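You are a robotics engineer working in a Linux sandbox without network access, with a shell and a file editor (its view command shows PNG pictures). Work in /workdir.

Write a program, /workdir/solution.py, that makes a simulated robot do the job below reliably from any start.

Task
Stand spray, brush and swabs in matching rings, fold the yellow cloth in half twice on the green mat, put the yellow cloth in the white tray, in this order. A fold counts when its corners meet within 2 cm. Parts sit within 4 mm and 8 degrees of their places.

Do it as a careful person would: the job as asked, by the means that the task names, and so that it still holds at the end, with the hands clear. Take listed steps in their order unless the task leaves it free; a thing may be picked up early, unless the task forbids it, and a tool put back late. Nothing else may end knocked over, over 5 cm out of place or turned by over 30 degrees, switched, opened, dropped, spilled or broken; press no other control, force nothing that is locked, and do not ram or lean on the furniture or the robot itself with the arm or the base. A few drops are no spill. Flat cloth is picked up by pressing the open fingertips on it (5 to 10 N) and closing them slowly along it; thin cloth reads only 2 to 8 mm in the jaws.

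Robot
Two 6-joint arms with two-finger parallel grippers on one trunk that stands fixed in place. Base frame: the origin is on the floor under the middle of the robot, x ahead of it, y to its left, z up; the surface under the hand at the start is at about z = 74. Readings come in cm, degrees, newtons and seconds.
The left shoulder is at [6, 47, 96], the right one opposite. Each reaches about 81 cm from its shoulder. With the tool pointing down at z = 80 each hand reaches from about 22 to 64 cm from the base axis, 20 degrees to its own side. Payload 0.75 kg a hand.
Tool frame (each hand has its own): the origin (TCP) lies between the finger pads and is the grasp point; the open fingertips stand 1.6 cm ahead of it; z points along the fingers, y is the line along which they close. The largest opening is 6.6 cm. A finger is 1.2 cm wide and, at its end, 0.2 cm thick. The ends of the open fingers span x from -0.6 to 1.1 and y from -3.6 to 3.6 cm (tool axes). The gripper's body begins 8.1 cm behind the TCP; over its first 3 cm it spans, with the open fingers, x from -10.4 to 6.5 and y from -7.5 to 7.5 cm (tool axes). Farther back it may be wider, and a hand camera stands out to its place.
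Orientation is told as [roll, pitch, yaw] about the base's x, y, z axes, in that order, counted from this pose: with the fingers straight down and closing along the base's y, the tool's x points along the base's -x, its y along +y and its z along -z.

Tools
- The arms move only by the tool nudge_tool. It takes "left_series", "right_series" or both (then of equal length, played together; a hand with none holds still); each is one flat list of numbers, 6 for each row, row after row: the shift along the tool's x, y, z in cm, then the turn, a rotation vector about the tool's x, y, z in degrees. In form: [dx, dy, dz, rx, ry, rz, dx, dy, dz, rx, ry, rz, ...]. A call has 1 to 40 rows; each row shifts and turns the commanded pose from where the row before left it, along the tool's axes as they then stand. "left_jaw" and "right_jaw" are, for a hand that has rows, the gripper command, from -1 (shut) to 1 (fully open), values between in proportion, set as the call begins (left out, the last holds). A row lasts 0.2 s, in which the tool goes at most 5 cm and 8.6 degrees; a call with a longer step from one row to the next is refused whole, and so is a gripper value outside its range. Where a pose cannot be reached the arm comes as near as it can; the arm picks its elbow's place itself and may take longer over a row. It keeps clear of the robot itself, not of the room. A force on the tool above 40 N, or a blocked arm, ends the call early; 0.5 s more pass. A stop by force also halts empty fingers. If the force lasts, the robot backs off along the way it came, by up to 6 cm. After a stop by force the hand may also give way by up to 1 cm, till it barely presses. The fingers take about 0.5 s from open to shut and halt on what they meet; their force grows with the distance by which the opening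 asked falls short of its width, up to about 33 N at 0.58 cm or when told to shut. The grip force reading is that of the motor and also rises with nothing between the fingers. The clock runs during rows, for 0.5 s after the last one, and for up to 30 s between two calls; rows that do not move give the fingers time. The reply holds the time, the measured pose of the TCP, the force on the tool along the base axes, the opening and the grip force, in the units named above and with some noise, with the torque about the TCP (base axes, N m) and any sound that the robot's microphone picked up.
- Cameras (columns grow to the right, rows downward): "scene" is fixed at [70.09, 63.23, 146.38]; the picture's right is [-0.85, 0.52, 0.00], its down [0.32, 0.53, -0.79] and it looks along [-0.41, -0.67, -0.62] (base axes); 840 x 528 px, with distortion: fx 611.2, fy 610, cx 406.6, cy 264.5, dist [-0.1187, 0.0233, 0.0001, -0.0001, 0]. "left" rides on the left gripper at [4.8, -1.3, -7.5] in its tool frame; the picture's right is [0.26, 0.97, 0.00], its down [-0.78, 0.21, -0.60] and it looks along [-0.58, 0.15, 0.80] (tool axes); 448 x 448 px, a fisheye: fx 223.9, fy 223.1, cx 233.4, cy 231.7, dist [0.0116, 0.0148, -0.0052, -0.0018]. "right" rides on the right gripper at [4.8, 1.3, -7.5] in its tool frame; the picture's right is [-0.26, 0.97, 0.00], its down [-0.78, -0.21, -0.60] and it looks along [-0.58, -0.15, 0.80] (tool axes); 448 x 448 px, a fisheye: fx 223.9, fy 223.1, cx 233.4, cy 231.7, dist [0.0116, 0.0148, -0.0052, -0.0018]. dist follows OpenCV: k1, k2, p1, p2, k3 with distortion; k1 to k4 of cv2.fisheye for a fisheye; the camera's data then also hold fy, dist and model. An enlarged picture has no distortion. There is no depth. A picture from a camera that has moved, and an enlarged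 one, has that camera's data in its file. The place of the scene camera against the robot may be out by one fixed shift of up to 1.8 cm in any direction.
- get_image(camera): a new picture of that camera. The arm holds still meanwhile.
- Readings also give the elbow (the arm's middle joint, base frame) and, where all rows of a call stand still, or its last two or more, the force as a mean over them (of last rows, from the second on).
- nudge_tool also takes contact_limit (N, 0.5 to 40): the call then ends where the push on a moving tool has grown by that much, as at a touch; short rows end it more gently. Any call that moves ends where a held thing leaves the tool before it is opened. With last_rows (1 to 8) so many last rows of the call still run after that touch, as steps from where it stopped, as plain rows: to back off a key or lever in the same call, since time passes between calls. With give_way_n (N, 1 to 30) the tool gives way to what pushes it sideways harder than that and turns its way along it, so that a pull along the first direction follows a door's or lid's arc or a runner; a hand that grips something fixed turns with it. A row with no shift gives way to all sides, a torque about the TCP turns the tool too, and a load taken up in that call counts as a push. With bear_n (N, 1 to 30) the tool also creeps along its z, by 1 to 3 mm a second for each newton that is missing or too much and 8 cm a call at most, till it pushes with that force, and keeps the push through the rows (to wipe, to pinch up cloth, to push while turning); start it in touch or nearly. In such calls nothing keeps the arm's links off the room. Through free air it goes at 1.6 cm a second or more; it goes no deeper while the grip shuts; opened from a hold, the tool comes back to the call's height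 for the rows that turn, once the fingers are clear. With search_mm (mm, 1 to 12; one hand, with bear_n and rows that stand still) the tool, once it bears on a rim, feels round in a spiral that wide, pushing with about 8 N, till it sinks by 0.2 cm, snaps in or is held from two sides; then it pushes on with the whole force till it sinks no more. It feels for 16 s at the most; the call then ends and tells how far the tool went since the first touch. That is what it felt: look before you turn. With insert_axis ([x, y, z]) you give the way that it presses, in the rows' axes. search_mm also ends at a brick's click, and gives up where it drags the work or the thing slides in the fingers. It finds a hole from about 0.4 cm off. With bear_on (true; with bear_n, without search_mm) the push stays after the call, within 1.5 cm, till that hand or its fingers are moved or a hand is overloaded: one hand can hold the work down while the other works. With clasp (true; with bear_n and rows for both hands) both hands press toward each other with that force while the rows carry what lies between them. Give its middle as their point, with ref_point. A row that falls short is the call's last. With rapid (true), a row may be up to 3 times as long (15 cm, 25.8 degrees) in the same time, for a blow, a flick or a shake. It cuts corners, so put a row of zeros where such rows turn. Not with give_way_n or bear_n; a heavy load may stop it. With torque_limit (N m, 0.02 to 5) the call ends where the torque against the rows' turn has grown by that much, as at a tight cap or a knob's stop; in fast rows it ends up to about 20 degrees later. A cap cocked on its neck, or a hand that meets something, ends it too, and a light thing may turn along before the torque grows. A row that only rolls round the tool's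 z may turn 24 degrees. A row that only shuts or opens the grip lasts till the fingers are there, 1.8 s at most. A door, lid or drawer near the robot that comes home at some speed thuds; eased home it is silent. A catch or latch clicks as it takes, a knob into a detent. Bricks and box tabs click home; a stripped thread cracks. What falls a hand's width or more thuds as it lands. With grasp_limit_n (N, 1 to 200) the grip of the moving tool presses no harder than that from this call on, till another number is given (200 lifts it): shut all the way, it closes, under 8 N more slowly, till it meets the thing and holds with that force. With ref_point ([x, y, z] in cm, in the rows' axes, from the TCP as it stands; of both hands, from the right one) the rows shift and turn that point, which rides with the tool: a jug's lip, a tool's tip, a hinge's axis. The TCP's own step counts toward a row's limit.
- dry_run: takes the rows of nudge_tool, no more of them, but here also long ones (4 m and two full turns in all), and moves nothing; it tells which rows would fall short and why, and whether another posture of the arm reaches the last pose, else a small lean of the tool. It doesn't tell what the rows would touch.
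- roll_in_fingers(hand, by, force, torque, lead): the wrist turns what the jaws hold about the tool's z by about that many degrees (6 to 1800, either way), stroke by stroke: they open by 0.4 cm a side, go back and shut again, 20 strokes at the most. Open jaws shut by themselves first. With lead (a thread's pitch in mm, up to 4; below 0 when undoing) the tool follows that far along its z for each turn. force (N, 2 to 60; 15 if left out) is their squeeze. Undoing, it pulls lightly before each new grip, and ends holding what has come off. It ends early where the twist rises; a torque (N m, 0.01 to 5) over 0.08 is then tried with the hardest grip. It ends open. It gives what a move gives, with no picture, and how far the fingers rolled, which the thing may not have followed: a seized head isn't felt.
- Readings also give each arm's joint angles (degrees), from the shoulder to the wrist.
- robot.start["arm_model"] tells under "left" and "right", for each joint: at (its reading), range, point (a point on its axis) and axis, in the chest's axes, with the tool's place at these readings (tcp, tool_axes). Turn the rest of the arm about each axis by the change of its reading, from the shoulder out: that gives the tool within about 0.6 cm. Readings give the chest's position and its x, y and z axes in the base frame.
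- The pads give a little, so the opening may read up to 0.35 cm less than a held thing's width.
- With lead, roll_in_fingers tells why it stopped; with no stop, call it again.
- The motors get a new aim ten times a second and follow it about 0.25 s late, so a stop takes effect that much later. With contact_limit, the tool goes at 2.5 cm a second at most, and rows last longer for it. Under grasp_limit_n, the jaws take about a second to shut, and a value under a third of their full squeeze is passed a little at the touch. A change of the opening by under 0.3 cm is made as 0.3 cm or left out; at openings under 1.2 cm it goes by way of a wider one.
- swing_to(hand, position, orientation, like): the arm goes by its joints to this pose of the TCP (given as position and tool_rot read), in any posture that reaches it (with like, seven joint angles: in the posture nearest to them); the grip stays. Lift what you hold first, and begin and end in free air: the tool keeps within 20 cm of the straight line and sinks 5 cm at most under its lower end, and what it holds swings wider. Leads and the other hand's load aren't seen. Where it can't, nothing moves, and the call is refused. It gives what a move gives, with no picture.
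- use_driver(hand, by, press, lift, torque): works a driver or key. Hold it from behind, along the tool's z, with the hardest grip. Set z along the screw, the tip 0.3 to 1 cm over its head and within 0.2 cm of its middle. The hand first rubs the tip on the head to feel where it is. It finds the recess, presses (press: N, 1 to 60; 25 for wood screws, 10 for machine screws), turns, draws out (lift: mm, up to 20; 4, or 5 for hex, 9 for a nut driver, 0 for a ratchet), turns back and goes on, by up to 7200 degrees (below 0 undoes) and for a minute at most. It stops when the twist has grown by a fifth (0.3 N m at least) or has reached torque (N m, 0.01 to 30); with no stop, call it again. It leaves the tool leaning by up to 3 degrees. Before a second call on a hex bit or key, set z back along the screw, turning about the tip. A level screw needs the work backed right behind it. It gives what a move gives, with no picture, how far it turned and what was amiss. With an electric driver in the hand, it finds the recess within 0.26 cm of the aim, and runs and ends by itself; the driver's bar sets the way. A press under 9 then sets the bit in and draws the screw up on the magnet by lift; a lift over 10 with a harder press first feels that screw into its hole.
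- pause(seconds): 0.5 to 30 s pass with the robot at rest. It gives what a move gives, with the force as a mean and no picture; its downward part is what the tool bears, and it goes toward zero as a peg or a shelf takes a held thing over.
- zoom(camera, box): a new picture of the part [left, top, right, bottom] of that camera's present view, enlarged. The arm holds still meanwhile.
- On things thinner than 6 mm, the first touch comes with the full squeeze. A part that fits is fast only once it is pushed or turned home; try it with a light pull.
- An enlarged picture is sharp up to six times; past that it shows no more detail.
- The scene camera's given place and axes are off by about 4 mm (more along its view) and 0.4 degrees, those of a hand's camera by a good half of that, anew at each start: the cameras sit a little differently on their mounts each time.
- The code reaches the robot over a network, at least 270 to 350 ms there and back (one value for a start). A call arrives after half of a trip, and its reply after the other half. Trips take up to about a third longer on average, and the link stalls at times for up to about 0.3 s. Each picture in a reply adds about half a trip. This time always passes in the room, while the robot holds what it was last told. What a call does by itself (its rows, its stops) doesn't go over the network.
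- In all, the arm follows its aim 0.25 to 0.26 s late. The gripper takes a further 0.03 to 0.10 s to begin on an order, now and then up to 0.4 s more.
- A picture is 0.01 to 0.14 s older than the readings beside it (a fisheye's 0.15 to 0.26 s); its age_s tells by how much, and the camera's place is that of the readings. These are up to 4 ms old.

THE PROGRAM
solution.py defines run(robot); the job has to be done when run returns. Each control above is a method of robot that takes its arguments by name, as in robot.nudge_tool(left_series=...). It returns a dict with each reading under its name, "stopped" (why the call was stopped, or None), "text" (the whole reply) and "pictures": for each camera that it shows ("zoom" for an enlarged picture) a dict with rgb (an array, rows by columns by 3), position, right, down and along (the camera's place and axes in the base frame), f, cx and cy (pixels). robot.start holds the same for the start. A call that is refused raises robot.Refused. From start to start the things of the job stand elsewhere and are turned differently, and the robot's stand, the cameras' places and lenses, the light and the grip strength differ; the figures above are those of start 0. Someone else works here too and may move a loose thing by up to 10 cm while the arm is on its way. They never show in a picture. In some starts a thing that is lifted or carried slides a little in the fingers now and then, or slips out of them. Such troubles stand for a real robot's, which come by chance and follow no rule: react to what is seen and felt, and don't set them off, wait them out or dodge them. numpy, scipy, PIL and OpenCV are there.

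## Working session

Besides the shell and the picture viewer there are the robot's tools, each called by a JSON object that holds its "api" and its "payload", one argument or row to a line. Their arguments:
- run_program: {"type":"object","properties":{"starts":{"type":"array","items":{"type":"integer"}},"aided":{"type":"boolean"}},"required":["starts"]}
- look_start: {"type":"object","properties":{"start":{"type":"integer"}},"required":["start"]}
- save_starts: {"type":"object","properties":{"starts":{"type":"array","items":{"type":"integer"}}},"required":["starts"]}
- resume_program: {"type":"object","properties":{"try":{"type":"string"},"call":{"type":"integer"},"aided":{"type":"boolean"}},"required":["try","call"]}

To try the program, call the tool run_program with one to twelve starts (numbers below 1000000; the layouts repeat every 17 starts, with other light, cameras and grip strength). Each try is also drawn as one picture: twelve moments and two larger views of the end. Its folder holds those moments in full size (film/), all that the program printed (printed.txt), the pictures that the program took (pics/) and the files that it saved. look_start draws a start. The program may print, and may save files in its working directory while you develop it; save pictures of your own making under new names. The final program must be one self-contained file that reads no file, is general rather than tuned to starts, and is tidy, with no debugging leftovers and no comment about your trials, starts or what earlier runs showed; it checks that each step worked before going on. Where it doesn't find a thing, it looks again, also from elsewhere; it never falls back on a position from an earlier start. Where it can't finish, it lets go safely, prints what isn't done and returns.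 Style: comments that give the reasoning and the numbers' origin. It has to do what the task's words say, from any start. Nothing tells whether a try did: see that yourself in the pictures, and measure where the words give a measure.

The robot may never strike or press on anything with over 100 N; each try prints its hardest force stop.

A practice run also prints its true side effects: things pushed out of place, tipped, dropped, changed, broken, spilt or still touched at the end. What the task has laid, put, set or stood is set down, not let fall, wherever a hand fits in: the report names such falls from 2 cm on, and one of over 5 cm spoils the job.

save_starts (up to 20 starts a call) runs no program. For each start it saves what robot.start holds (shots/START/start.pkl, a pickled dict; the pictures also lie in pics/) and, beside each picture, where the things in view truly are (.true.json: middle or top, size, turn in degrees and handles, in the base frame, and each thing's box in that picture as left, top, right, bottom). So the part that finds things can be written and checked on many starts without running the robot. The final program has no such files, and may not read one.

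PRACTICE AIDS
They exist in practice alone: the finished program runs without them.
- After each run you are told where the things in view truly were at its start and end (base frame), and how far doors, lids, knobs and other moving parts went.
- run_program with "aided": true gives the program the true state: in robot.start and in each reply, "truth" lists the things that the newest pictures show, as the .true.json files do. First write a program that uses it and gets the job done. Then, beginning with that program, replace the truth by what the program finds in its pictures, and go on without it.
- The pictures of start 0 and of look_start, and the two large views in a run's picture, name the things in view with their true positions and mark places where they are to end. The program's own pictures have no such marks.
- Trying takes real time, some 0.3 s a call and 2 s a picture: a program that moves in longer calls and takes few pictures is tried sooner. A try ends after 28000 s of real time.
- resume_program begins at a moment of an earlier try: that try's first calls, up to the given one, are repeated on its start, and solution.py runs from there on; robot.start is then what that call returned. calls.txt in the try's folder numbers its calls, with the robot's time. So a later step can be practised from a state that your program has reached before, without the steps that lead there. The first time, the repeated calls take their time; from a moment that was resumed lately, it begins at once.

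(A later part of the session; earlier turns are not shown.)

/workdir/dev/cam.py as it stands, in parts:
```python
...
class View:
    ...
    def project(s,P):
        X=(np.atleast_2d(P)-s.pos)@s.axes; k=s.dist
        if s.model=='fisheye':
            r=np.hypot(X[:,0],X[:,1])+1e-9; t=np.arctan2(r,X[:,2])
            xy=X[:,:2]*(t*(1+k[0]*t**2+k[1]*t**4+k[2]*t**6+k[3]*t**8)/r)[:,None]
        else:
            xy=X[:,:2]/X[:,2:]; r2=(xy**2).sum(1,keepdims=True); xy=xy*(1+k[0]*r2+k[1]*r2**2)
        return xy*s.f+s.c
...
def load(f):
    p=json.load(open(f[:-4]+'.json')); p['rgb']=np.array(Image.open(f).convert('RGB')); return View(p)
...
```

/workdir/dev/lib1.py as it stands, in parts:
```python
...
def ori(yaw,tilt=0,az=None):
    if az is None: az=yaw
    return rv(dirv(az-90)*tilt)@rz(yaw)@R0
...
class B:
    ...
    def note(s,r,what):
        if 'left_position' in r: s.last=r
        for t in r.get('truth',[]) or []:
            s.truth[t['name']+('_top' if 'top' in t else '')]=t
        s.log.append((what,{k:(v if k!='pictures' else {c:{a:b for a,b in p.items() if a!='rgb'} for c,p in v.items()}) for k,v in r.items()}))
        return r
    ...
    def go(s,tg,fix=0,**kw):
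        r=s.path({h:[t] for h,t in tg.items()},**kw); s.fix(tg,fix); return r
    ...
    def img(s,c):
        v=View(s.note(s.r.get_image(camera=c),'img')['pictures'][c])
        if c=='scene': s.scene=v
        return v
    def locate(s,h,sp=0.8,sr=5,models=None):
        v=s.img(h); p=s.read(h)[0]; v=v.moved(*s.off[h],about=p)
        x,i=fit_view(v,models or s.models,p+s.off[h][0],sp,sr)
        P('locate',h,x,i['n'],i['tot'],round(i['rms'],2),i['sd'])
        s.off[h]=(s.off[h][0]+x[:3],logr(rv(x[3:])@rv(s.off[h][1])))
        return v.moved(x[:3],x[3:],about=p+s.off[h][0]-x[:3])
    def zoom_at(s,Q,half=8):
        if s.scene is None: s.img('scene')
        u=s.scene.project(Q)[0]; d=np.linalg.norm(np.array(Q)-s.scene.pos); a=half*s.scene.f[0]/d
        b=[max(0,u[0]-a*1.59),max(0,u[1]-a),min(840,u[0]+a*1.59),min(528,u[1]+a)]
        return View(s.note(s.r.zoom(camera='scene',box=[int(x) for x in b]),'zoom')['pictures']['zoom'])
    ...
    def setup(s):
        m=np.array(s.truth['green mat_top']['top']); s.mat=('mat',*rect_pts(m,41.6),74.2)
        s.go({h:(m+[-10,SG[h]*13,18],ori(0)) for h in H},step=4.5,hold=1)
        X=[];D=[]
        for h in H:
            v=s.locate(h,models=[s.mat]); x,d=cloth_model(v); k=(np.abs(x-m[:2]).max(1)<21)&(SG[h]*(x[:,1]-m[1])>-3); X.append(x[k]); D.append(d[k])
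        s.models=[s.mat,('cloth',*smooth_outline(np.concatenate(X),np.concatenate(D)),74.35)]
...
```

```bash
cd /workdir; cat dev/lib1.py; echo -------; cat dev/e5.py; echo ------; cat dev/ortho.py; cat dev/mk.sh; cat dev/mont.py; cat summ.py dev/summ.py 2>/dev/null
```

```text
import pickle, time, os, re
R0=np.diag([-1.,1,-1]); H=('left','right'); up=np.array([0,0,1.])
SH={'left':np.array([6,47,96.]),'right':np.array([6,-47,96.])}
SG={'left':1,'right':-1}
START=int(re.findall(r'start(\d+)',os.getcwd())[0]) if 'start' in os.getcwd() else 0
VAR=START//17
LOGF=open('out.txt','w') if 'start' in os.getcwd() else None
def P(*a): print(*a,file=LOGF,flush=True)
def rz(a): return rv([0,0,a])
def dirv(a): return np.array([np.cos(np.radians(a)),np.sin(np.radians(a)),0])
def ori(yaw,tilt=0,az=None):
    if az is None: az=yaw
    return rv(dirv(az-90)*tilt)@rz(yaw)@R0
def reach(h,p,R): return np.linalg.norm(p-20*R[:,2]-SH[h])
def need_tilt(h,p,yaw,az=None,lim=59.3):
    for t in range(0,70):
        if reach(h,p,ori(yaw,t,az))<lim: return t
    return 70
class B:
    """all poses are true (world) poses; off[h]=(dp,dR) maps readings to world"""
    def __init__(s,robot):
        s.r=robot; s.last=robot.start; s.log=[]; s.truth={}; s.scene=None
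        s.note(robot.start,'start')
        if 'scene' in robot.start.get('pictures',{}): s.scene=View(robot.start['pictures']['scene'])
        s.off={h:(np.zeros(3),np.zeros(3)) for h in H}
        s.cmd={h:s.read(h) for h in H}; s.models=[]
    def note(s,r,what):
        if 'left_position' in r: s.last=r
        for t in r.get('truth',[]) or []:
            s.truth[t['name']+('_top' if 'top' in t else '')]=t
        s.log.append((what,{k:(v if k!='pictures' else {c:{a:b for a,b in p.items() if a!='rgb'} for c,p in v.items()}) for k,v in r.items()}))
        return r
    def read(s,h):
        return np.array(s.last[h+'_position'],float),Rot.from_euler('xyz',s.last[h+'_tool_rot'],degrees=True).as_matrix()@R0
    def pose(s,h):
        p,R=s.read(h); return p+s.off[h][0],rv(s.off[h][1])@R
    def toread(s,h,t): return np.array(t[0],float)-s.off[h][0],rv(-s.off[h][1])@t[1]
    def gap(s,h): return s.last[h+'_finger_gap']
    def show(s,tag,hs=H):
        r=s.last
        for h in hs:
            p,R=s.pose(h); P(f"#{len(s.log)-1} {tag} t={r['clock']} {h[0]} p={p} rot={Rot.from_matrix(R@R0).as_euler('xyz',degrees=True).round(1)} F={r[h+'_wrist_force']} gap={r[h+'_finger_gap']} gf={r[h+'_gripper_force']} {r['stopped'] or ''}")
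    def raw(s,paths,jaw={},step=3.0,astep=7.0,hold=0,**kw):
        rows={h:[] for h in paths}; cur={h:s.cmd[h] for h in paths}
        for k in range(len(next(iter(paths.values())))):
            n=1
            for h in paths:
                p,R=paths[h][k]
                n=max(n,int(np.ceil(np.linalg.norm(p-cur[h][0])/step)),int(np.ceil(np.linalg.norm(logr(cur[h][1].T@R))/astep)))
            for h in paths:
                p,R=paths[h][k]; p0,Rr=cur[h]; w=logr(Rr.T@R)/n
                for i in range(n):
                    rows[h].append(list(Rr.T@(p-p0)/n)+list(w)); Rr=Rr@rv(w)
                cur[h]=(np.array(p,float),R)
        for h in paths: rows[h]+= [[0]*6]*hold
        N=len(next(iter(rows.values())))
        for i in range(0,N,40):
            a={h+'_series':[round(float(x),4) for r in rows[h][i:i+40] for x in r] for h in paths}
            a.update({h+'_jaw':float(np.clip(jaw[h]/6.6*2-1,-1,1)) for h in jaw})
            r=s.note(s.r.nudge_tool(**a,**kw),'nudge')
            if r['stopped']: P('STOP',r['stopped']); break
        s.cmd.update(cur)
        extra=[l for l in r['text'].split('\n') if not re.match('(clock|left_|right_|chest|left joints|right joints)',l)]
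        if extra: P('   text:',extra)
        return r
    def path(s,paths,**kw): return s.raw({h:[s.toread(h,t) for t in ts] for h,ts in paths.items()},**kw)
    def fix(s,tg,n=1,tol=0.12,gain=0.85):
        for _ in range(n):
            e={h:tg[h][0]-s.pose(h)[0] for h in tg}; w={h:logr(tg[h][1]@s.pose(h)[1].T) for h in tg}
            if max(np.linalg.norm(x) for x in e.values())<tol and max(np.linalg.norm(x) for x in w.values())<0.7: break
            s.raw({h:[(s.cmd[h][0]+gain*e[h],rv(gain*w[h])@s.cmd[h][1])] for h in tg},hold=1)
    def go(s,tg,fix=0,**kw):
        r=s.path({h:[t] for h,t in tg.items()},**kw); s.fix(tg,fix); return r
    def rel(s,d,**kw):
        return s.raw({h:[(s.cmd[h][0]+np.array(v,float),s.cmd[h][1])] for h,v in d.items()},**kw)
    def still(s,hs,n=2,jaw={},**kw):
        return s.raw({h:[s.cmd[h]] for h in hs},jaw=jaw,hold=n-1,**kw)
    def anchor(s,hs,lag=(0,0,0)):
        for h in hs: s.cmd[h]=(s.read(h)[0]+np.array(lag),s.cmd[h][1])
    def img(s,c):
        v=View(s.note(s.r.get_image(camera=c),'img')['pictures'][c])
        if c=='scene': s.scene=v
        return v
    def locate(s,h,sp=0.8,sr=5,models=None):
        v=s.img(h); p=s.read(h)[0]; v=v.moved(*s.off[h],about=p)
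        x,i=fit_view(v,models or s.models,p+s.off[h][0],sp,sr)
        P('locate',h,x,i['n'],i['tot'],round(i['rms'],2),i['sd'])
        s.off[h]=(s.off[h][0]+x[:3],logr(rv(x[3:])@rv(s.off[h][1])))
        return v.moved(x[:3],x[3:],about=p+s.off[h][0]-x[:3])
    def zoom_at(s,Q,half=8):
        if s.scene is None: s.img('scene')
        u=s.scene.project(Q)[0]; d=np.linalg.norm(np.array(Q)-s.scene.pos); a=half*s.scene.f[0]/d
        b=[max(0,u[0]-a*1.59),max(0,u[1]-a),min(840,u[0]+a*1.59),min(528,u[1]+a)]
        return View(s.note(s.r.zoom(camera='scene',box=[int(x) for x in b]),'zoom')['pictures']['zoom'])
    def cloth(s,tag=''):
        t=s.truth['yellow cloth']; c=np.array(t['own_corners'])
        P(tag,'cloth',c.tolist(),'open',t['lies_open'],'top',t['top_z'],'dL',(c[3]-c[0])[:2].round(1),'dR',(c[2]-c[1])[:2].round(1),'max %.1f'%max(np.linalg.norm(a-b) for a in c for b in c)); return c
    def setup(s):
        m=np.array(s.truth['green mat_top']['top']); s.mat=('mat',*rect_pts(m,41.6),74.2)
        s.go({h:(m+[-10,SG[h]*13,18],ori(0)) for h in H},step=4.5,hold=1)
        X=[];D=[]
        for h in H:
            v=s.locate(h,models=[s.mat]); x,d=cloth_model(v); k=(np.abs(x-m[:2]).max(1)<21)&(SG[h]*(x[:,1]-m[1])>-3); X.append(x[k]); D.append(d[k])
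        s.models=[s.mat,('cloth',*smooth_outline(np.concatenate(X),np.concatenate(D)),74.35)]
    def save(s): pickle.dump(s.log,open('log.pkl','wb'))
def frame(c):
    u=(c[3]-c[0]+c[2]-c[1]); u[2]=0; u/=np.linalg.norm(u); v=np.cross([0,0,1],u); return u,v,np.degrees(np.arctan2(u[1],u[0]))
def tip_tcp(q,R,z=74.2):
    """TCP such that the lowest fingertip corner's midpoint is over q at height z"""
    c=[R@np.array([x,0,1.6]) for x in (-.6,.6)]; low=min(c,key=lambda a:a[2]); mid=R@np.array([0,0,1.6])
    return np.array([q[0]-mid[0],q[1]-mid[1],z-low[2]])
def run(robot):
    b=B(robot)
    try: exp(b)
    finally: b.save()
def pinch(b,inner,out,Rs,W,step=1.0,look=True,press=7):
    hs=list(inner); tg={h:(tip_tcp(inner[h]+out[h]*W/2,Rs[h]),Rs[h]) for h in hs}
    b.go({h:(tg[h][0]+up*4,tg[h][1]) for h in hs},jaw={h:W for h in hs},hold=1,step=4)
    if look:
        for h in hs: b.locate(h,0.4,1.5)
    t2={h:(tg[h][0]+up*1.0,tg[h][1]) for h in hs}
    b.go(t2,fix=2,hold=1); b.show('near',hs)
    b.rel({h:-up*1.2 for h in hs},step=.6)
    b.still(hs,n=8,bear_n=press); b.show('bear',hs)
    w=W
    while w>0:
        w2=w-step if w-step>1.25 else 0
        b.rel({h:-out[h]*(w-max(w2,.4))/2 for h in hs},jaw={h:w2 for h in hs},bear_n=press,step=.26,grasp_limit_n=25); w=w2
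    b.still(hs,n=2,jaw={h:0 for h in hs}); b.show('shut',hs)
    tips={h:tip(b,h) for h in hs}
    b.raw({h:[(b.cmd[h][0]-b.cmd[h][1][:,2]*2+up*2,b.cmd[h][1])] for h in hs},step=1.,hold=1)
    for h in hs:
        z=b.cmd[h][1][:,2]; s=(b.read(h)[0][2]+0.7-b.cmd[h][0][2])/z[2]; b.cmd[h]=(b.cmd[h][0]+s*z,b.cmd[h][1])
    b.show('lift',hs); return tips
def tip(b,h):
    p,R=b.pose(h); return p+R[:,2]*1.4
def at_tip(q,R): return (q-R[:,2]*1.4,R)
def smooth(x): x=np.clip(x,0,1); return x*x*(3-2*x)
-------
VARS=[dict(phi=45,d=3,rot=90,te=0),dict(phi=45,d=3,rot=90,te=40),dict(phi=45,d=2.2,rot=90,te=40),dict(phi=45,d=3,rot=135,te=0),
dict(phi=60,d=2.5,rot=120,te=0),dict(phi=60,d=2.5,rot=120,te=40),dict(phi=80,d=2.2,rot=160,te=0),dict(phi=80,d=2.2,rot=160,te=40),
dict(phi=80,d=3,rot=160,te=40),dict(phi=80,d=2.2,rot=0,te=55,az=0),dict(phi=80,d=2.2,rot=90,te=45,az=30),dict(phi=80,d=1.5,rot=160,te=20)]
def exp(b):
    V=VARS[VAR%len(VARS)]; P(V); b.setup()
    c=b.cloth(); u,v,yaw=frame(c); far={'left':c[3],'right':c[2]}; near={'left':c[0],'right':c[1]}
    phi=V['phi']; d=V['d']; W=d+1.0; out={}; inner={}; Rs={}; t0={}
    for h in H:
        n=dirv(yaw+SG[h]*phi); out[h]=n; ty=yaw+SG[h]*(phi-90)
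        inner[h]=far[h]-u*(0.5 if phi>60 else 0)-n*d
        t0[h]=need_tilt(h,inner[h]+n*W/2+up*1.5,ty); Rs[h]=rv(np.cross(up,n)*1.5)@ori(ty,t0[h])
    pinch(b,inner,out,Rs,W); b.cloth('lift')
    paths={}
    for h in H:
        off=far[h]-inner[h]; e=near[h]+u*(off@u-0.5)-v*(off@v); e[2]=75.3; p0=inner[h].copy(); p0[2]=tip(b,h)[2]
        ty=yaw+SG[h]*(phi-90); paths[h]=[]
        T0=dirv(ty)*t0[h]; T1=dirv(yaw-SG[h]*V.get('az',phi))*V['te']
        for a in np.linspace(0,np.pi,17)[1:]:
            f=(1-np.cos(a))/2; g=smooth((a/np.pi-.1)/.75); T=T0*(1-f)+T1*f
            R=ori(ty-SG[h]*V['rot']*g,np.linalg.norm(T),np.degrees(np.arctan2(T[1],T[0])))
            paths[h].append(at_tip(p0*(1-f)+e*f+up*10.5*np.sin(a),R))
    b.path({h:paths[h][:8] for h in H},step=2); b.show('top'); b.zoom_at(c.mean(0)+up*4,18)
    b.path({h:paths[h][8:] for h in H},step=2,hold=1); b.fix({h:paths[h][-1] for h in H}); b.show('end'); b.zoom_at(c.mean(0)-u*8,18); b.cloth('end')
    b.still(H,n=4,jaw={h:3 for h in H}); b.rel({h:up*2+(-u+SG[h]*v)*2 for h in H},step=1); b.rel({h:up*14+SG[h]*v*8-u*4 for h in H})
    b.zoom_at(c.mean(0)-u*8,16); b.cloth('RESULT')
------
import sys,glob,re
from cam import *
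def ortho(v,x0,x1,y0,y1,z=74.6,ppc=10):
    xs=np.arange(x1,x0,-1/ppc); ys=np.arange(y1,y0,-1/ppc); X,Y=np.meshgrid(xs,ys,indexing='ij')
    uv=v.project(np.c_[X.ravel(),Y.ravel(),np.full(X.size,z)]).reshape(X.shape+(2,))
    return np.clip(v.sample(uv),0,255).astype(np.uint8)
def runs(n): return sorted(glob.glob(f'/workdir/runs/{int(n):03d}_*'),key=lambda r:int(re.findall(r'start(\d+)',r)[0]))
def tile(ims,cols,out='/tmp/a.png'):
    h=max(m.shape[0] for m in ims); w=max(m.shape[1] for m in ims); W=np.zeros((h*(-(-len(ims)//cols)),w*cols,3),np.uint8)
    for i,m in enumerate(ims): W[i//cols*h:i//cols*h+m.shape[0],i%cols*w:i%cols*w+m.shape[1]]=m
    Image.fromarray(W).save(out)
if __name__=='__main__':
    ims=[]; k=int(sys.argv[2]) if len(sys.argv)>2 else -1; box=eval(sys.argv[3]) if len(sys.argv)>3 else (24,50,-14,27)
    for r in runs(sys.argv[1]):
        o=open(r+'/out.txt').read().split('\n'); print(r.split('_')[-1],o[0],' '.join(re.findall(r'gap=[\d.]+',' '.join(l for l in o if ' lift ' in l))))
        for l in o:
            if l.startswith(('RESULT','STOP')): print('    ',re.sub(r'cloth \[\[.*\]\]','',l)[:150])
        f=sorted(glob.glob(r+'/pics/*zoom.png'))
        if not f: continue
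        m=ortho(load(f[k]),*box).copy(); cv2.putText(m,r.split('start')[-1],(3,16),0,.6,(255,0,255),2); ims.append(m)
    tile(ims,4)
#!/bin/bash
cd /workdir/dev; cat "$@" > ../solution.py; python3 -m py_compile ../solution.py && date
import sys
from PIL import Image, ImageDraw
def mont(files,out,cols=3,h=None):
    ims=[Image.open(f).convert('RGB') for f in files]
    if h: ims=[m.resize((int(m.width*h/m.height),h),Image.LANCZOS) for m in ims]
    w=max(m.width for m in ims); H=max(m.height for m in ims)
    rows=(len(ims)+cols-1)//cols
    W=Image.new('RGB',(w*cols,H*rows))
    for i,(m,f) in enumerate(zip(ims,files)):
        ImageDraw.Draw(m).text((3,3),'/'.join(f.split('/')[-3:]).replace('/pics',''),fill=(255,0,255))
        W.paste(m,((i%cols)*w,(i//cols)*H))
    W.save(out)
if __name__=='__main__':
    mont(sys.argv[4:],sys.argv[1],int(sys.argv[2]),int(sys.argv[3]) or None)
import json,pickle
for s in range(17):
    d=pickle.load(open(f'shots/{s}/start.pkl','rb'))
    print('==',s,d['left_position'],d['right_position'],d['scene']['position'] if 'scene' in d else d['pictures']['scene']['position'], d['chest position'], d['arm_model']['left']['point'][1])
    seen={}
    for c in ['scene','left','right']:
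        for t in json.load(open(f'shots/{s}/pics/000_{c}.true.json'))['things']:
            k=t['name']+('_top' if 'top' in t else '')
            if k in seen or 'battery cell' in k: continue
            seen[k]=1
            print('  ',k,t.get('centre',t.get('top')),t.get('size'),t.get('yaw'),t.get('corners',''))
```

View /workdir/start0/pics/000_scene.png

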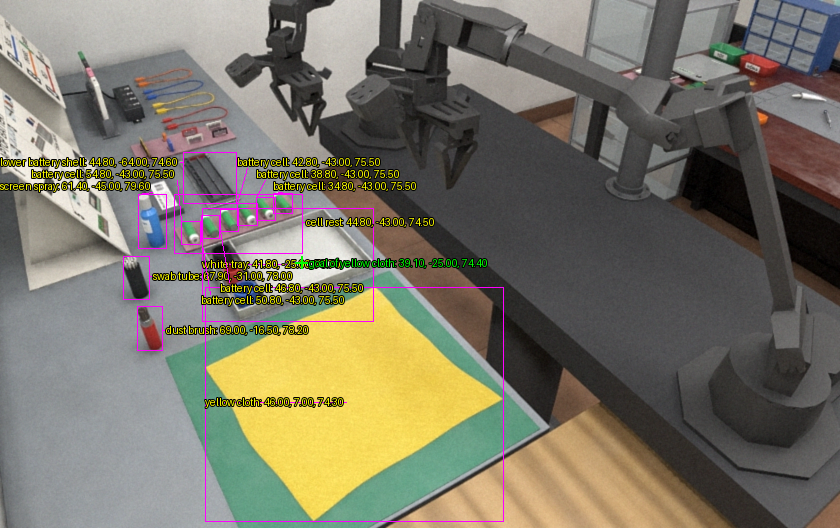

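```bash
cd /workdir; python3 - <<'E'
import json
d=json.load(open('shots/0/pics/000_scene.true.json'))
print(d.keys())
for t in d['things']:
    if 'battery' in t['name']: continue
    print(t)
E
python3 dev/mont.py /tmp/a.png 3 330 shots/{1,2,3,4,5,6,7,8,9}/pics/000_scene.png
```

```text
dict_keys(['time_s', 'things'])
{'name': 'screen spray', 'centre': [61.4, -45.0, 79.6], 'size': [3.2, 3.2, 11.2], 'yaw': 40.0, 'tilt': 0, 'foot_top_z': [74.0, 85.2], 'box': [138, 194, 166, 248]}
{'name': 'dust brush', 'centre': [69.0, -16.5, 78.2], 'size': [2.2, 2.2, 8.5], 'yaw': 88.0, 'tilt': 0, 'foot_top_z': [74.0, 82.5], 'box': [137, 306, 162, 350]}
{'name': 'swab tube', 'centre': [67.9, -31.0, 78.0], 'size': [2.8, 2.8, 8.0], 'yaw': -88.0, 'tilt': 0, 'foot_top_z': [74.0, 82.0], 'box': [123, 256, 149, 299]}
{'name': 'yellow cloth', 'centre': [46.0, 7.0, 74.3], 'corners': [[27.6, 22.0, 74.3], [31.1, -10.2, 74.3], [63.3, -7.4, 74.3], [59.8, 24.8, 74.3]], 'top_z': 74.5, 'own_corners': [[27.6, 22.0, 74.3], [31.1, -10.2, 74.3], [63.3, -7.4, 74.3], [59.8, 24.8, 74.3]], 'lies_open': 1.0, 'box': [205, 287, 503, 521]}
{'name': 'green mat', 'top': [47.3, 8.0, 74.2], 'size': [41.6, 41.6], 'yaw': 90.0}
{'name': 'white tray', 'top': [39.1, -25.0, 74.4], 'size': [19.8, 19.8], 'yaw': 90.0}
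{'name': 'white tray', 'centre': [41.8, -25.0, 75.7], 'size': [20.6, 26.0, 3.4], 'yaw': -90.0, 'tilt': 0, 'foot_top_z': [74.0, 77.4], 'box': [202, 208, 373, 321]}
{'name': 'cell rest', 'centre': [44.8, -43.0, 74.5], 'size': [9.0, 25.0, 1.0], 'yaw': -90.0, 'tilt': 0, 'foot_top_z': [74.0, 75.0], 'box': [174, 194, 302, 253]}
```

View /tmp/a.png

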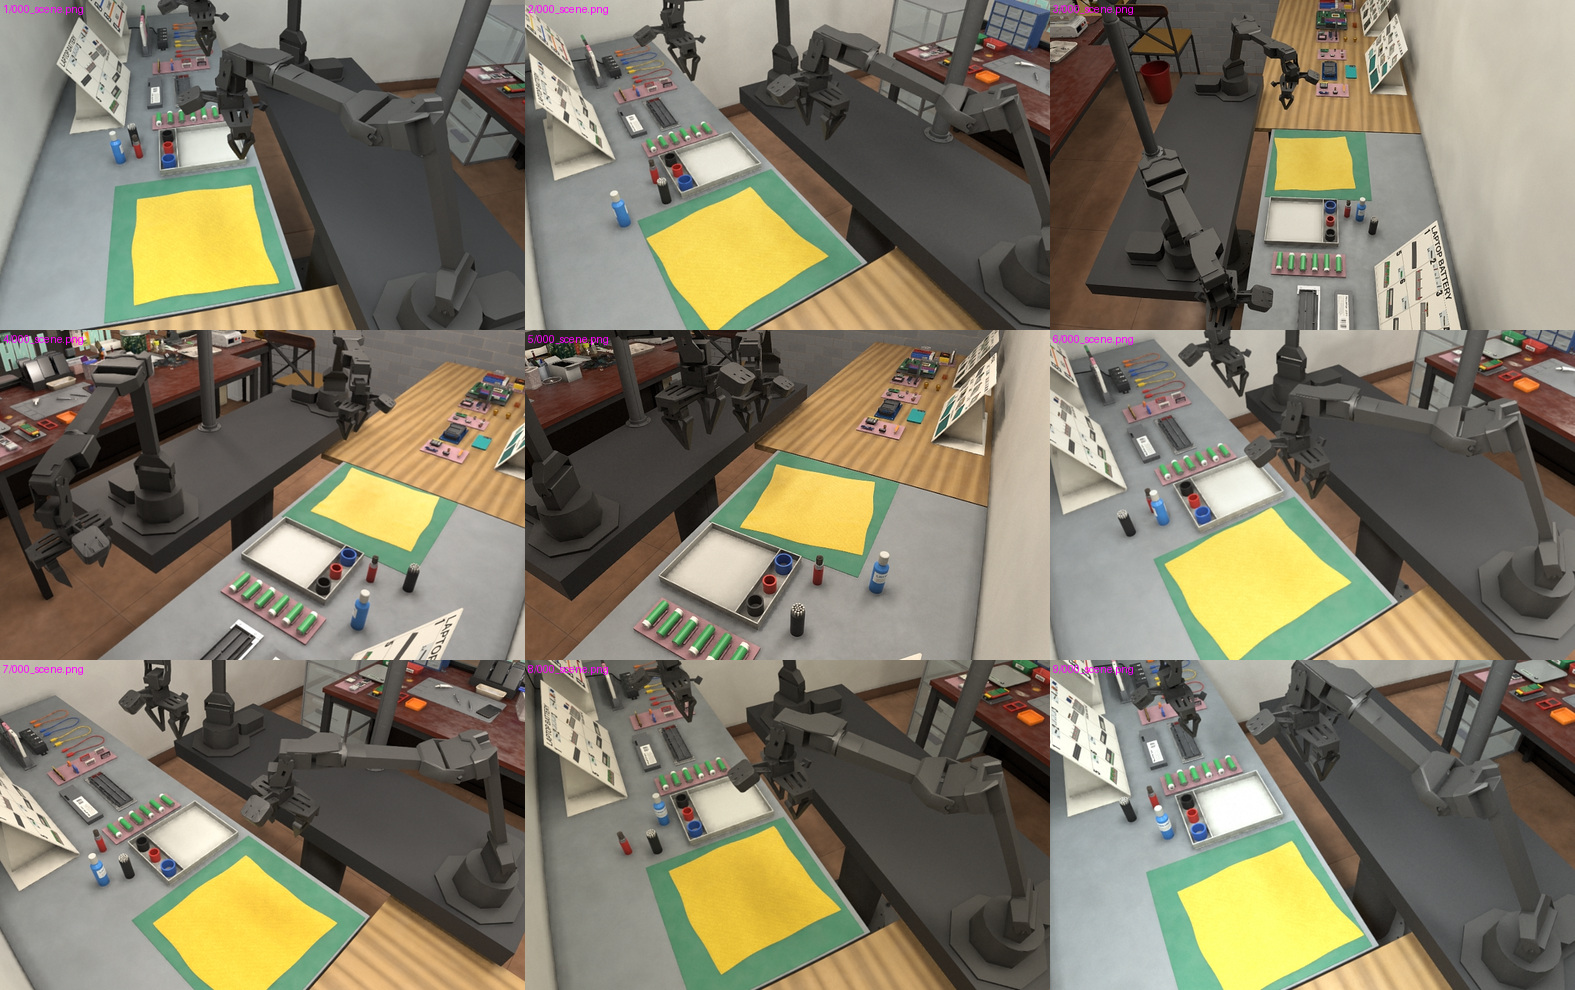

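```bash
cd /workdir; python3 - <<'E'
import json,pickle,numpy as np
for s in range(17):
    seen={}
    for c in ['scene','left','right']:
        for t in json.load(open(f'shots/{s}/pics/000_{c}.true.json'))['things']:
            k=t['name']+('_top' if 'top' in t else '')
            seen.setdefault(k,t)
    d=pickle.load(open(f'shots/{s}/start.pkl','rb'))
    g=lambda k:seen[k].get('centre',seen[k].get('top'))[:2] if k in seen else None
    print(s,'tray',g('white tray'),'spray',g('screen spray'),'brush',g('dust brush'),'swab',g('swab tube'),'cam',np.round(d['scene']['position']).tolist(),'R',np.round(d['right_position']).tolist(),'L',np.round(d['left_position']).tolist())
print(d['arm_model']['right'])
E
```

```text
Traceback (most recent call last):
  File "<stdin>", line 10, in <module>
KeyError: 'scene'
```

```bash
cd /workdir; python3 - <<'E'
import json,pickle,numpy as np
for s in range(17):
    seen={}
    for c in ['scene','left','right']:
        for t in json.load(open(f'shots/{s}/pics/000_{c}.true.json'))['things']:
            k=t['name']+('_top' if 'top' in t else '')
            seen.setdefault(k,t)
    d=pickle.load(open(f'shots/{s}/start.pkl','rb'))
    g=lambda k:seen[k].get('centre',seen[k].get('top'))[:2] if k in seen else None
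    print(s,'tray',g('white tray'),'spray',g('screen spray'),'brush',g('dust brush'),'swab',g('swab tube'),'cam',np.round(d['pictures']['scene']['position']).tolist(),'R',np.round(d['right_position']).tolist(),'L',np.round(d['left_position']).tolist())
print(d['arm_model']['right'])
E
```

```text
0 tray [41.8, -25.0] spray [61.4, -45.0] brush [69.0, -16.5] swab [67.9, -31.0] cam [70.0, 63.0, 146.0] R [33.0, -32.0, 99.0] L [29.0, 4.0, 105.0]
1 tray [41.8, -25.0] spray [67.2, -24.4] brush [61.3, -25.4] swab [62.6, -31.8] cam [44.0, 68.0, 149.0] R [37.0, -27.0, 108.0] L [35.0, 7.0, 100.0]
2 tray [41.8, -35.0] spray [71.4, -23.9] brush [58.7, -35.9] swab [58.8, -26.3] cam [72.0, 54.0, 149.0] R [44.0, -38.0, 105.0] L [29.0, 1.0, 103.0]
3 tray None spray [63.0, -22.0] brush [58.3, -20.8] swab [67.3, -28.1] cam [46.0, -119.0, 195.0] R [26.0, -77.0, 103.0] L [34.0, 10.0, 104.0]
4 tray [41.8, -30.0] spray [63.7, -40.5] brush [59.7, -25.6] swab [68.8, -22.5] cam [82.0, -102.0, 152.0] R [23.0, -79.0, 97.0] L [35.0, 5.0, 97.0]
5 tray [41.8, -35.0] spray [72.9, -24.1] brush [60.4, -28.3] swab [61.7, -41.7] cam [78.0, -79.0, 140.0] R [37.0, -33.0, 108.0] L [29.0, -1.0, 95.0]
6 tray [41.8, -25.0] spray [61.7, -24.2] brush [62.6, -29.8] swab [70.8, -25.1] cam [69.0, 58.0, 154.0] R [34.0, -31.0, 103.0] L [35.0, 6.0, 97.0]
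7 tray [41.8, -25.0] spray [67.1, -28.9] brush [61.1, -39.8] swab [60.5, -25.8] cam [82.0, 44.0, 156.0] R [35.0, -33.0, 106.0] L [35.0, 6.0, 98.0]
8 tray [41.8, -25.0] spray [59.1, -27.2] brush [71.4, -20.6] swab [63.7, -17.4] cam [62.0, 56.0, 158.0] R [45.0, -35.0, 103.0] L [35.0, 5.0, 100.0]
9 tray [41.8, -25.0] spray [60.0, -22.8] brush [60.8, -35.2] swab [68.4, -33.7] cam [56.0, 56.0, 159.0] R [46.0, -36.0, 98.0] L [29.0, 2.0, 108.0]
10 tray [41.8, -25.0] spray [68.1, -14.7] brush [72.3, -28.3] swab [62.2, -30.9] cam [80.0, -92.0, 164.0] R [26.0, -77.0, 106.0] L [34.0, 10.0, 100.0]
11 tray [41.8, -25.0] spray [59.4, -21.9] brush [61.1, -36.8] swab [58.9, -27.8] cam [13.0, -81.0, 179.0] R [25.0, -78.0, 103.0] L [29.0, 3.0, 105.0]
12 tray [41.8, -25.0] spray [67.5, -30.7] brush [62.3, -31.6] swab [62.9, -17.7] cam [77.0, -96.0, 158.0] R [26.0, -77.0, 106.0] L [35.0, 5.0, 98.0]
13 tray [41.8, -25.0] spray [66.5, -18.6] brush [65.7, -30.4] swab [60.9, -41.2] cam [81.0, 39.0, 160.0] R [41.0, -38.0, 103.0] L [35.0, 6.0, 103.0]
14 tray None spray [63.2, -22.1] brush [67.5, -30.3] swab [58.9, -28.6] cam [38.0, -84.0, 179.0] R [26.0, -77.0, 103.0] L [28.0, 7.0, 107.0]
15 tray [41.8, -35.0] spray [65.6, -42.1] brush [62.4, -29.7] swab [59.4, -42.3] cam [72.0, -76.0, 142.0] R [30.0, -38.0, 102.0] L [29.0, -2.0, 99.0]
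16 tray [41.8, -25.0] spray [60.2, -24.7] brush [66.1, -20.2] swab [71.7, -24.4] cam [74.0, 51.0, 157.0] R [41.0, -35.0, 98.0] L [35.0, 5.0, 100.0]
{'at': [18.28, 4.48, 0.0, 100.8, -0.09, 75.39, 18.18], 'range': [[-175.0, 175.0], [-104.0, 70.0], [0.0, 0.0], [2.0, 178.0], [-175.0, 175.0], [-105.0, 126.0], [-175.0, 175.0]], 'point': [[6.0, -47.0, -4.8], [6.0, -47.0, 0.0], [6.0, -47.0, 0.0], [13.86, -44.4, 29.44], [32.18, -38.35, 24.17], [41.34, -35.33, 21.53], [41.23, -35.38, 11.06]], 'axis': [[0.0, 0.0, 1.0], [-0.3136, 0.9495, 0.0], [0.0, 0.0, 0.0], [-0.3136, 0.9495, 0.0], [0.916, 0.3025, -0.2636], [-0.314, 0.9494, -0.0016], [-0.0107, -0.0052, -0.9999]], 'slides': [False, False, False, False, False, False, False], 'tcp': [41.14, -35.43, 1.56], 'tool_axes': [[-1.0, -0.0014, 0.0099], [-0.0014, 1.0, -0.0052], [-0.0099, -0.0052, -0.9999]]}
```

```bash
cd /workdir/dev; cat > e6.py <<'E'
def exp(b):
    b.setup(); h='right'
    m=np.array(b.truth['green mat_top']['top'])
    t=np.array([41.8,m[1]-33,74.])
    b.go({'left':(m+[-15,28,22],ori(0)),h:(t+[-2,6,20],ori(0))},step=4.5,hold=1); v=b.locate(h,0.5,1.5)
    b.img('scene')
    b.zoom_at(t+[10.2,0,2],9)
    for n in ('screen spray','dust brush','swab tube'):
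        if n in b.truth: b.zoom_at(np.array(b.truth[n]['centre']),7)
    b.go({h:(t+[8,-6,20],ori(0))},step=4.5,hold=1); v=b.locate(h,0.5,1.5)
    b.go({h:(t+[14,0,20],ori(15))},step=4.5,hold=1); v=b.locate(h,0.5,1.5)
    b.go({h:(t+[10,0,12],ori(0))},step=4.5,hold=1); v=b.locate(h,0.5,1.5)
    for k in (-1,0,1):
        u=v.project(t+[10.2,6.5*k,2])[0]
        b.note(b.r.zoom(camera=h,box=[int(u[0]-45),int(u[1]-45),int(u[0]+45),int(u[1]+45)]),'zoom')
E
./mk.sh cam.py lib1.py e6.py
```

```text
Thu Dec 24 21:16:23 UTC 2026
```

{"api": "run_program", "payload": {
  "starts": [1,5,6,15],
  "aided": true
}}

```text
start 1: the program ran to its end; ended at 16 s after 19 calls; force stops 0; side effects: none; picture: runs/008_start1/film.png
truly, at the start (base frame, cm): screen spray middle [67.2, -24.4, 79.6], turned -13.0 degrees; dust brush middle [61.3, -25.4, 78.2], turned -84.0 degrees; swab tube middle [62.6, -31.8, 78.0], turned 173.0 degrees; yellow cloth middle [46.0, 10.0, 74.3], its own corners [[29.6, 26.9, 74.3], [29.3, -5.4, 74.3], [61.6, -6.2, 74.3], [61.8, 26.1, 74.3]], 100% lying open; green mat top [47.3, 8.0, 74.2], turned 90.0 degrees; white tray top [39.1, -25.0, 74.4], turned 90.0 degrees; white tray middle [41.8, -25.0, 75.7], turned -90.0 degrees; battery cell middle [38.8, -43.0, 75.5], turned 90.0 degrees; battery cell middle [34.8, -43.0, 75.5], turned -90.0 degrees; battery cell middle [42.8, -43.0, 75.5], turned 90.0 degrees; battery cell middle [46.8, -43.0, 75.5], turned -90.0 degrees; cell rest middle [44.8, -43.0, 74.5], turned -90.0 degrees; battery cell middle [50.8, -43.0, 75.5], turned -90.0 degrees; battery cell middle [54.8, -43.0, 75.5], turned 90.0 degrees
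truly, at the end (base frame, cm): screen spray middle [67.2, -24.4, 79.6], turned -13.0 degrees; dust brush middle [61.3, -25.4, 78.2], turned -84.0 degrees; swab tube middle [62.6, -31.8, 78.0], turned 173.0 degrees; yellow cloth middle [46.0, 10.0, 74.3], its own corners [[29.6, 26.9, 74.3], [29.3, -5.4, 74.3], [61.6, -6.2, 74.3], [61.8, 26.1, 74.3]], 100% lying open; green mat top [47.3, 8.0, 74.2], turned 90.0 degrees; white tray top [39.1, -25.0, 74.4], turned 90.0 degrees; white tray middle [41.8, -25.0, 75.7], turned -90.0 degrees; battery cell middle [50.8, -43.0, 75.5], turned -90.0 degrees; battery cell middle [54.8, -43.0, 75.5], turned 90.0 degrees; battery cell middle [46.8, -43.0, 75.5], turned -90.0 degrees; cell rest middle [44.8, -43.0, 74.5], turned -90.0 degrees; battery cell middle [42.8, -43.0, 75.5], turned 90.0 degrees; battery cell middle [38.8, -43.0, 75.5], turned 90.0 degrees; battery cell middle [34.8, -43.0, 75.5], turned -90.0 degrees; port board middle [48.8, 58.8, 75.6], turned -90.0 degrees; phone battery middle [48.7, 65.4, 75.7], turned -90.0 degrees

start 5: the program ran to its end; ended at 17 s after 19 calls; force stops 0; side effects: none; picture: runs/008_start5/film.png
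truly, at the start (base frame, cm): screen spray middle [72.9, -24.1, 79.6], turned 88.0 degrees; dust brush middle [60.4, -28.3, 78.2], turned -36.0 degrees; swab tube middle [61.7, -41.7, 78.0], turned 133.0 degrees; yellow cloth middle [48.7, -3.0, 74.3], its own corners [[29.2, 10.5, 74.3], [35.2, -21.3, 74.3], [67.0, -16.0, 74.3], [61.1, 15.8, 74.3]], 100% lying open; green mat top [47.3, -2.0, 74.2], turned 90.0 degrees; white tray top [39.1, -35.0, 74.4], turned 90.0 degrees; white tray middle [41.8, -35.0, 75.7], turned -90.0 degrees; battery cell middle [34.8, -53.0, 75.5], turned -90.0 degrees; battery cell middle [38.8, -53.0, 75.5], turned 90.0 degrees; battery cell middle [42.8, -53.0, 75.5], turned 90.0 degrees; battery cell middle [46.8, -53.0, 75.5], turned -90.0 degrees; cell rest middle [44.8, -53.0, 74.5], turned -90.0 degrees; battery cell middle [50.8, -53.0, 75.5], turned -90.0 degrees; battery cell middle [54.8, -53.0, 75.5], turned 90.0 degrees
truly, at the end (base frame, cm): screen spray middle [72.9, -24.1, 79.6], turned 88.0 degrees; dust brush middle [60.4, -28.3, 78.2], turned -36.0 degrees; swab tube middle [61.7, -41.7, 78.0], turned 133.0 degrees; yellow cloth middle [48.7, -3.0, 74.3], its own corners [[29.2, 10.5, 74.3], [35.2, -21.3, 74.3], [67.0, -16.0, 74.3], [61.1, 15.8, 74.3]], 100% lying open; green mat top [47.3, -2.0, 74.2], turned 90.0 degrees; white tray top [39.1, -35.0, 74.4], turned 90.0 degrees; white tray middle [41.8, -35.0, 75.7], turned -90.0 degrees; battery cell middle [50.8, -53.0, 75.5], turned -90.0 degrees; battery cell middle [54.8, -53.0, 75.5], turned 90.0 degrees; battery cell middle [46.8, -53.0, 75.5], turned -90.0 degrees; cell rest middle [44.8, -53.0, 74.5], turned -90.0 degrees; battery cell middle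 [42.8, -53.0, 75.5], turned 90.0 degrees; battery cell middle [38.8, -53.0, 75.5], turned 90.0 degrees; battery cell middle [34.8, -53.0, 75.5], turned -90.0 degrees; port board middle [48.8, 48.8, 75.6], turned -90.0 degrees; loudspeaker middle [54.7, 48.8, 75.7], turned -90.0 degrees

start 6: the program ran to its end; ended at 15 s after 19 calls; force stops 0; side effects: none; picture: runs/008_start6/film.png
truly, at the start (base frame, cm): screen spray middle [61.7, -24.2, 79.6], turned 8.0 degrees; dust brush middle [62.6, -29.8, 78.2], turned 40.0 degrees; swab tube middle [70.8, -25.1, 78.0], turned -26.0 degrees; yellow cloth middle [49.1, 4.6, 74.3], its own corners [[30.7, 19.5, 74.3], [34.2, -12.6, 74.3], [66.4, -9.7, 74.3], [62.9, 22.4, 74.3]], 100% lying open; green mat top [47.3, 8.0, 74.2], turned 90.0 degrees; white tray top [39.1, -25.0, 74.4], turned 90.0 degrees; battery cell middle [34.8, -43.0, 75.5], turned -90.0 degrees; battery cell middle [38.8, -43.0, 75.5], turned 90.0 degrees; white tray middle [41.8, -25.0, 75.7], turned -90.0 degrees; battery cell middle [42.8, -43.0, 75.5], turned 90.0 degrees; battery cell middle [46.8, -43.0, 75.5], turned -90.0 degrees; cell rest middle [44.8, -43.0, 74.5], turned -90.0 degrees; battery cell middle [50.8, -43.0, 75.5], turned -90.0 degrees; battery cell middle [54.8, -43.0, 75.5], turned 90.0 degrees
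truly, at the end (base frame, cm): screen spray middle [61.7, -24.2, 79.6], turned 8.0 degrees; dust brush middle [62.6, -29.8, 78.2], turned 40.0 degrees; swab tube middle [70.8, -25.1, 78.0], turned -26.0 degrees; yellow cloth middle [49.1, 4.6, 74.3], its own corners [[30.7, 19.5, 74.3], [34.2, -12.6, 74.3], [66.4, -9.7, 74.3], [62.9, 22.4, 74.3]], 100% lying open; green mat top [47.3, 8.0, 74.2], turned 90.0 degrees; white tray top [39.1, -25.0, 74.4], turned 90.0 degrees; white tray middle [41.8, -25.0, 75.7], turned -90.0 degrees; battery cell middle [50.8, -43.0, 75.5], turned -90.0 degrees; battery cell middle [54.8, -43.0, 75.5], turned 90.0 degrees; battery cell middle [46.8, -43.0, 75.5], turned -90.0 degrees; cell rest middle [44.8, -43.0, 74.5], turned -90.0 degrees; battery cell middle [42.8, -43.0, 75.5], turned 90.0 degrees; battery cell middle [38.8, -43.0, 75.5], turned 90.0 degrees; battery cell middle [34.8, -43.0, 75.5], turned -90.0 degrees; port board middle [48.8, 58.8, 75.6], turned -90.0 degrees; upper battery shell middle [56.3, -64.0, 74.7], turned -90.0 degrees

start 15: the program ran to its end; ended at 16 s after 19 calls; force stops 0; side effects: none; picture: runs/008_start15/film.png
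truly, at the start (base frame, cm): screen spray middle [65.6, -42.1, 79.6], turned 99.0 degrees; dust brush middle [62.4, -29.7, 78.2], turned -149.0 degrees; swab tube middle [59.4, -42.3, 78.0], turned 51.0 degrees; yellow cloth middle [46.4, 0.3, 74.3], its own corners [[29.2, 16.6, 74.3], [30.3, -15.7, 74.3], [62.6, -15.3, 74.3], [61.5, 17.0, 74.3]], 100% lying open; green mat top [47.3, -2.0, 74.2], turned 90.0 degrees; white tray top [39.1, -35.0, 74.4], turned 90.0 degrees; white tray middle [41.8, -35.0, 75.7], turned -90.0 degrees; battery cell middle [34.8, -53.0, 75.5], turned -90.0 degrees; battery cell middle [38.8, -53.0, 75.5], turned 90.0 degrees; battery cell middle [42.8, -53.0, 75.5], turned 90.0 degrees; battery cell middle [46.8, -53.0, 75.5], turned -90.0 degrees; cell rest middle [44.8, -53.0, 74.5], turned -90.0 degrees; battery cell middle [50.8, -53.0, 75.5], turned -90.0 degrees; battery cell middle [54.8, -53.0, 75.5], turned 90.0 degrees
truly, at the end (base frame, cm): screen spray middle [65.6, -42.1, 79.6], turned 99.0 degrees; dust brush middle [62.4, -29.7, 78.2], turned -149.0 degrees; swab tube middle [59.4, -42.3, 78.0], turned 51.0 degrees; yellow cloth middle [46.4, 0.3, 74.3], its own corners [[29.2, 16.6, 74.3], [30.3, -15.7, 74.3], [62.6, -15.3, 74.3], [61.5, 17.0, 74.3]], 100% lying open; green mat top [47.3, -2.0, 74.2], turned 90.0 degrees; white tray top [39.1, -35.0, 74.4], turned 90.0 degrees; white tray middle [41.8, -35.0, 75.7], turned -90.0 degrees; battery cell middle [50.8, -53.0, 75.5], turned -90.0 degrees; battery cell middle [54.8, -53.0, 75.5], turned 90.0 degrees; battery cell middle [46.8, -53.0, 75.5], turned -90.0 degrees; cell rest middle [44.8, -53.0, 74.5], turned -90.0 degrees; battery cell middle [42.8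, -53.0, 75.5], turned 90.0 degrees; battery cell middle [38.8, -53.0, 75.5], turned 90.0 degrees; battery cell middle [34.8, -53.0, 75.5], turned -90.0 degrees; port board middle [48.8, 48.8, 75.6], turned -90.0 degrees; loudspeaker middle [54.7, 48.8, 75.7], turned -90.0 degrees
```

```bash
cd /workdir/runs; cat 008_start1/out.txt 008_start5/out.txt; ls 008_start5/pics | grep png; python3 ../dev/mont.py /tmp/a.png 4 400 008_start5/pics/0{02,03,04,05,06,07,08,09,10,11,12,13,14,15,16,17,18,19}_right.png 008_start6/pics/*_right.png 2>&1 | tail -1
```

```text
locate left [-0.18  0.12 -0.27  0.09 -1.11 -3.36] 330 360 0.14 [0.13 0.15 0.15 0.27 0.3  0.13]
locate right [-0.34  0.47  0.5  -0.3  -1.76 -4.62] 278 328 0.12 [0.25 0.17 0.25 0.36 0.56 0.18]
locate right [ 0.19  0.02 -0.02 -0.57  0.15  0.2 ] 253 362 0.18 [0.2  0.18 0.19 0.58 0.35 0.14]
locate right [-0.08 -0.11 -0.04 -0.23  0.4  -0.1 ] 173 398 0.15 [0.43 0.22 0.45 0.67 0.57 0.4 ]
locate right [ 0.04 -0.02  0.01 -0.   -0.14 -0.25] 170 291 0.13 [0.4  0.23 0.41 0.78 0.65 0.37]
locate right [-0.04  0.15 -0.04 -0.04  0.02  0.35] 160 300 0.12 [0.42 0.1  0.4  0.84 0.63 0.46]
locate left [ 0.14 -0.18 -0.56  0.29 -1.16 -0.03] 315 356 0.13 [0.16 0.14 0.17 0.25 0.38 0.14]
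locate right [ 0.04  0.17  0.24 -0.26 -0.72  2.28] 292 374 0.12 [0.27 0.15 0.26 0.33 0.6  0.16]
locate right [ 0.07  0.   -0.01 -0.17  0.17  0.14] 285 405 0.16 [0.16 0.18 0.17 0.54 0.35 0.14]
locate right [-0.03 -0.04 -0.02 -0.19  0.17  0.05] 169 427 0.14 [0.43 0.36 0.46 0.81 0.83 0.53]
locate right [ 0.02  0.04 -0.01  0.    0.   -0.1 ] 165 325 0.13 [0.42 0.35 0.45 0.89 0.89 0.46]
locate right [ 0.    0.11 -0.02 -0.02 -0.12  0.23] 166 336 0.15 [0.37 0.21 0.4  1.   1.09 0.64]
000_left.png
000_right.png
000_scene.png
002_left.png
003_right.png
006_right.png
007_scene.png
008_zoom.png
009_zoom.png
010_zoom.png
011_zoom.png
013_right.png
016_right.png
018_right.png
019_zoom.png
020_zoom.png
021_zoom.png
FileNotFoundError: [Errno 2] No such file or directory: '008_start5/pics/002_right.png'
```

```bash
cd /workdir/runs; python3 ../dev/mont.py /tmp/a.png 4 448 008_start5/pics/0{06,13,16,18}_right.png 008_start6/pics/0{06,13,16,18}_right.png; python3 ../dev/mont.py /tmp/b.png 3 448 008_start5/pics/0{19,20,21}_zoom.png;  python3 ../dev/mont.py /tmp/c.png 2 480 008_start5/pics/0{08,09,10,11}_zoom.png
```

```text
(no output)
```

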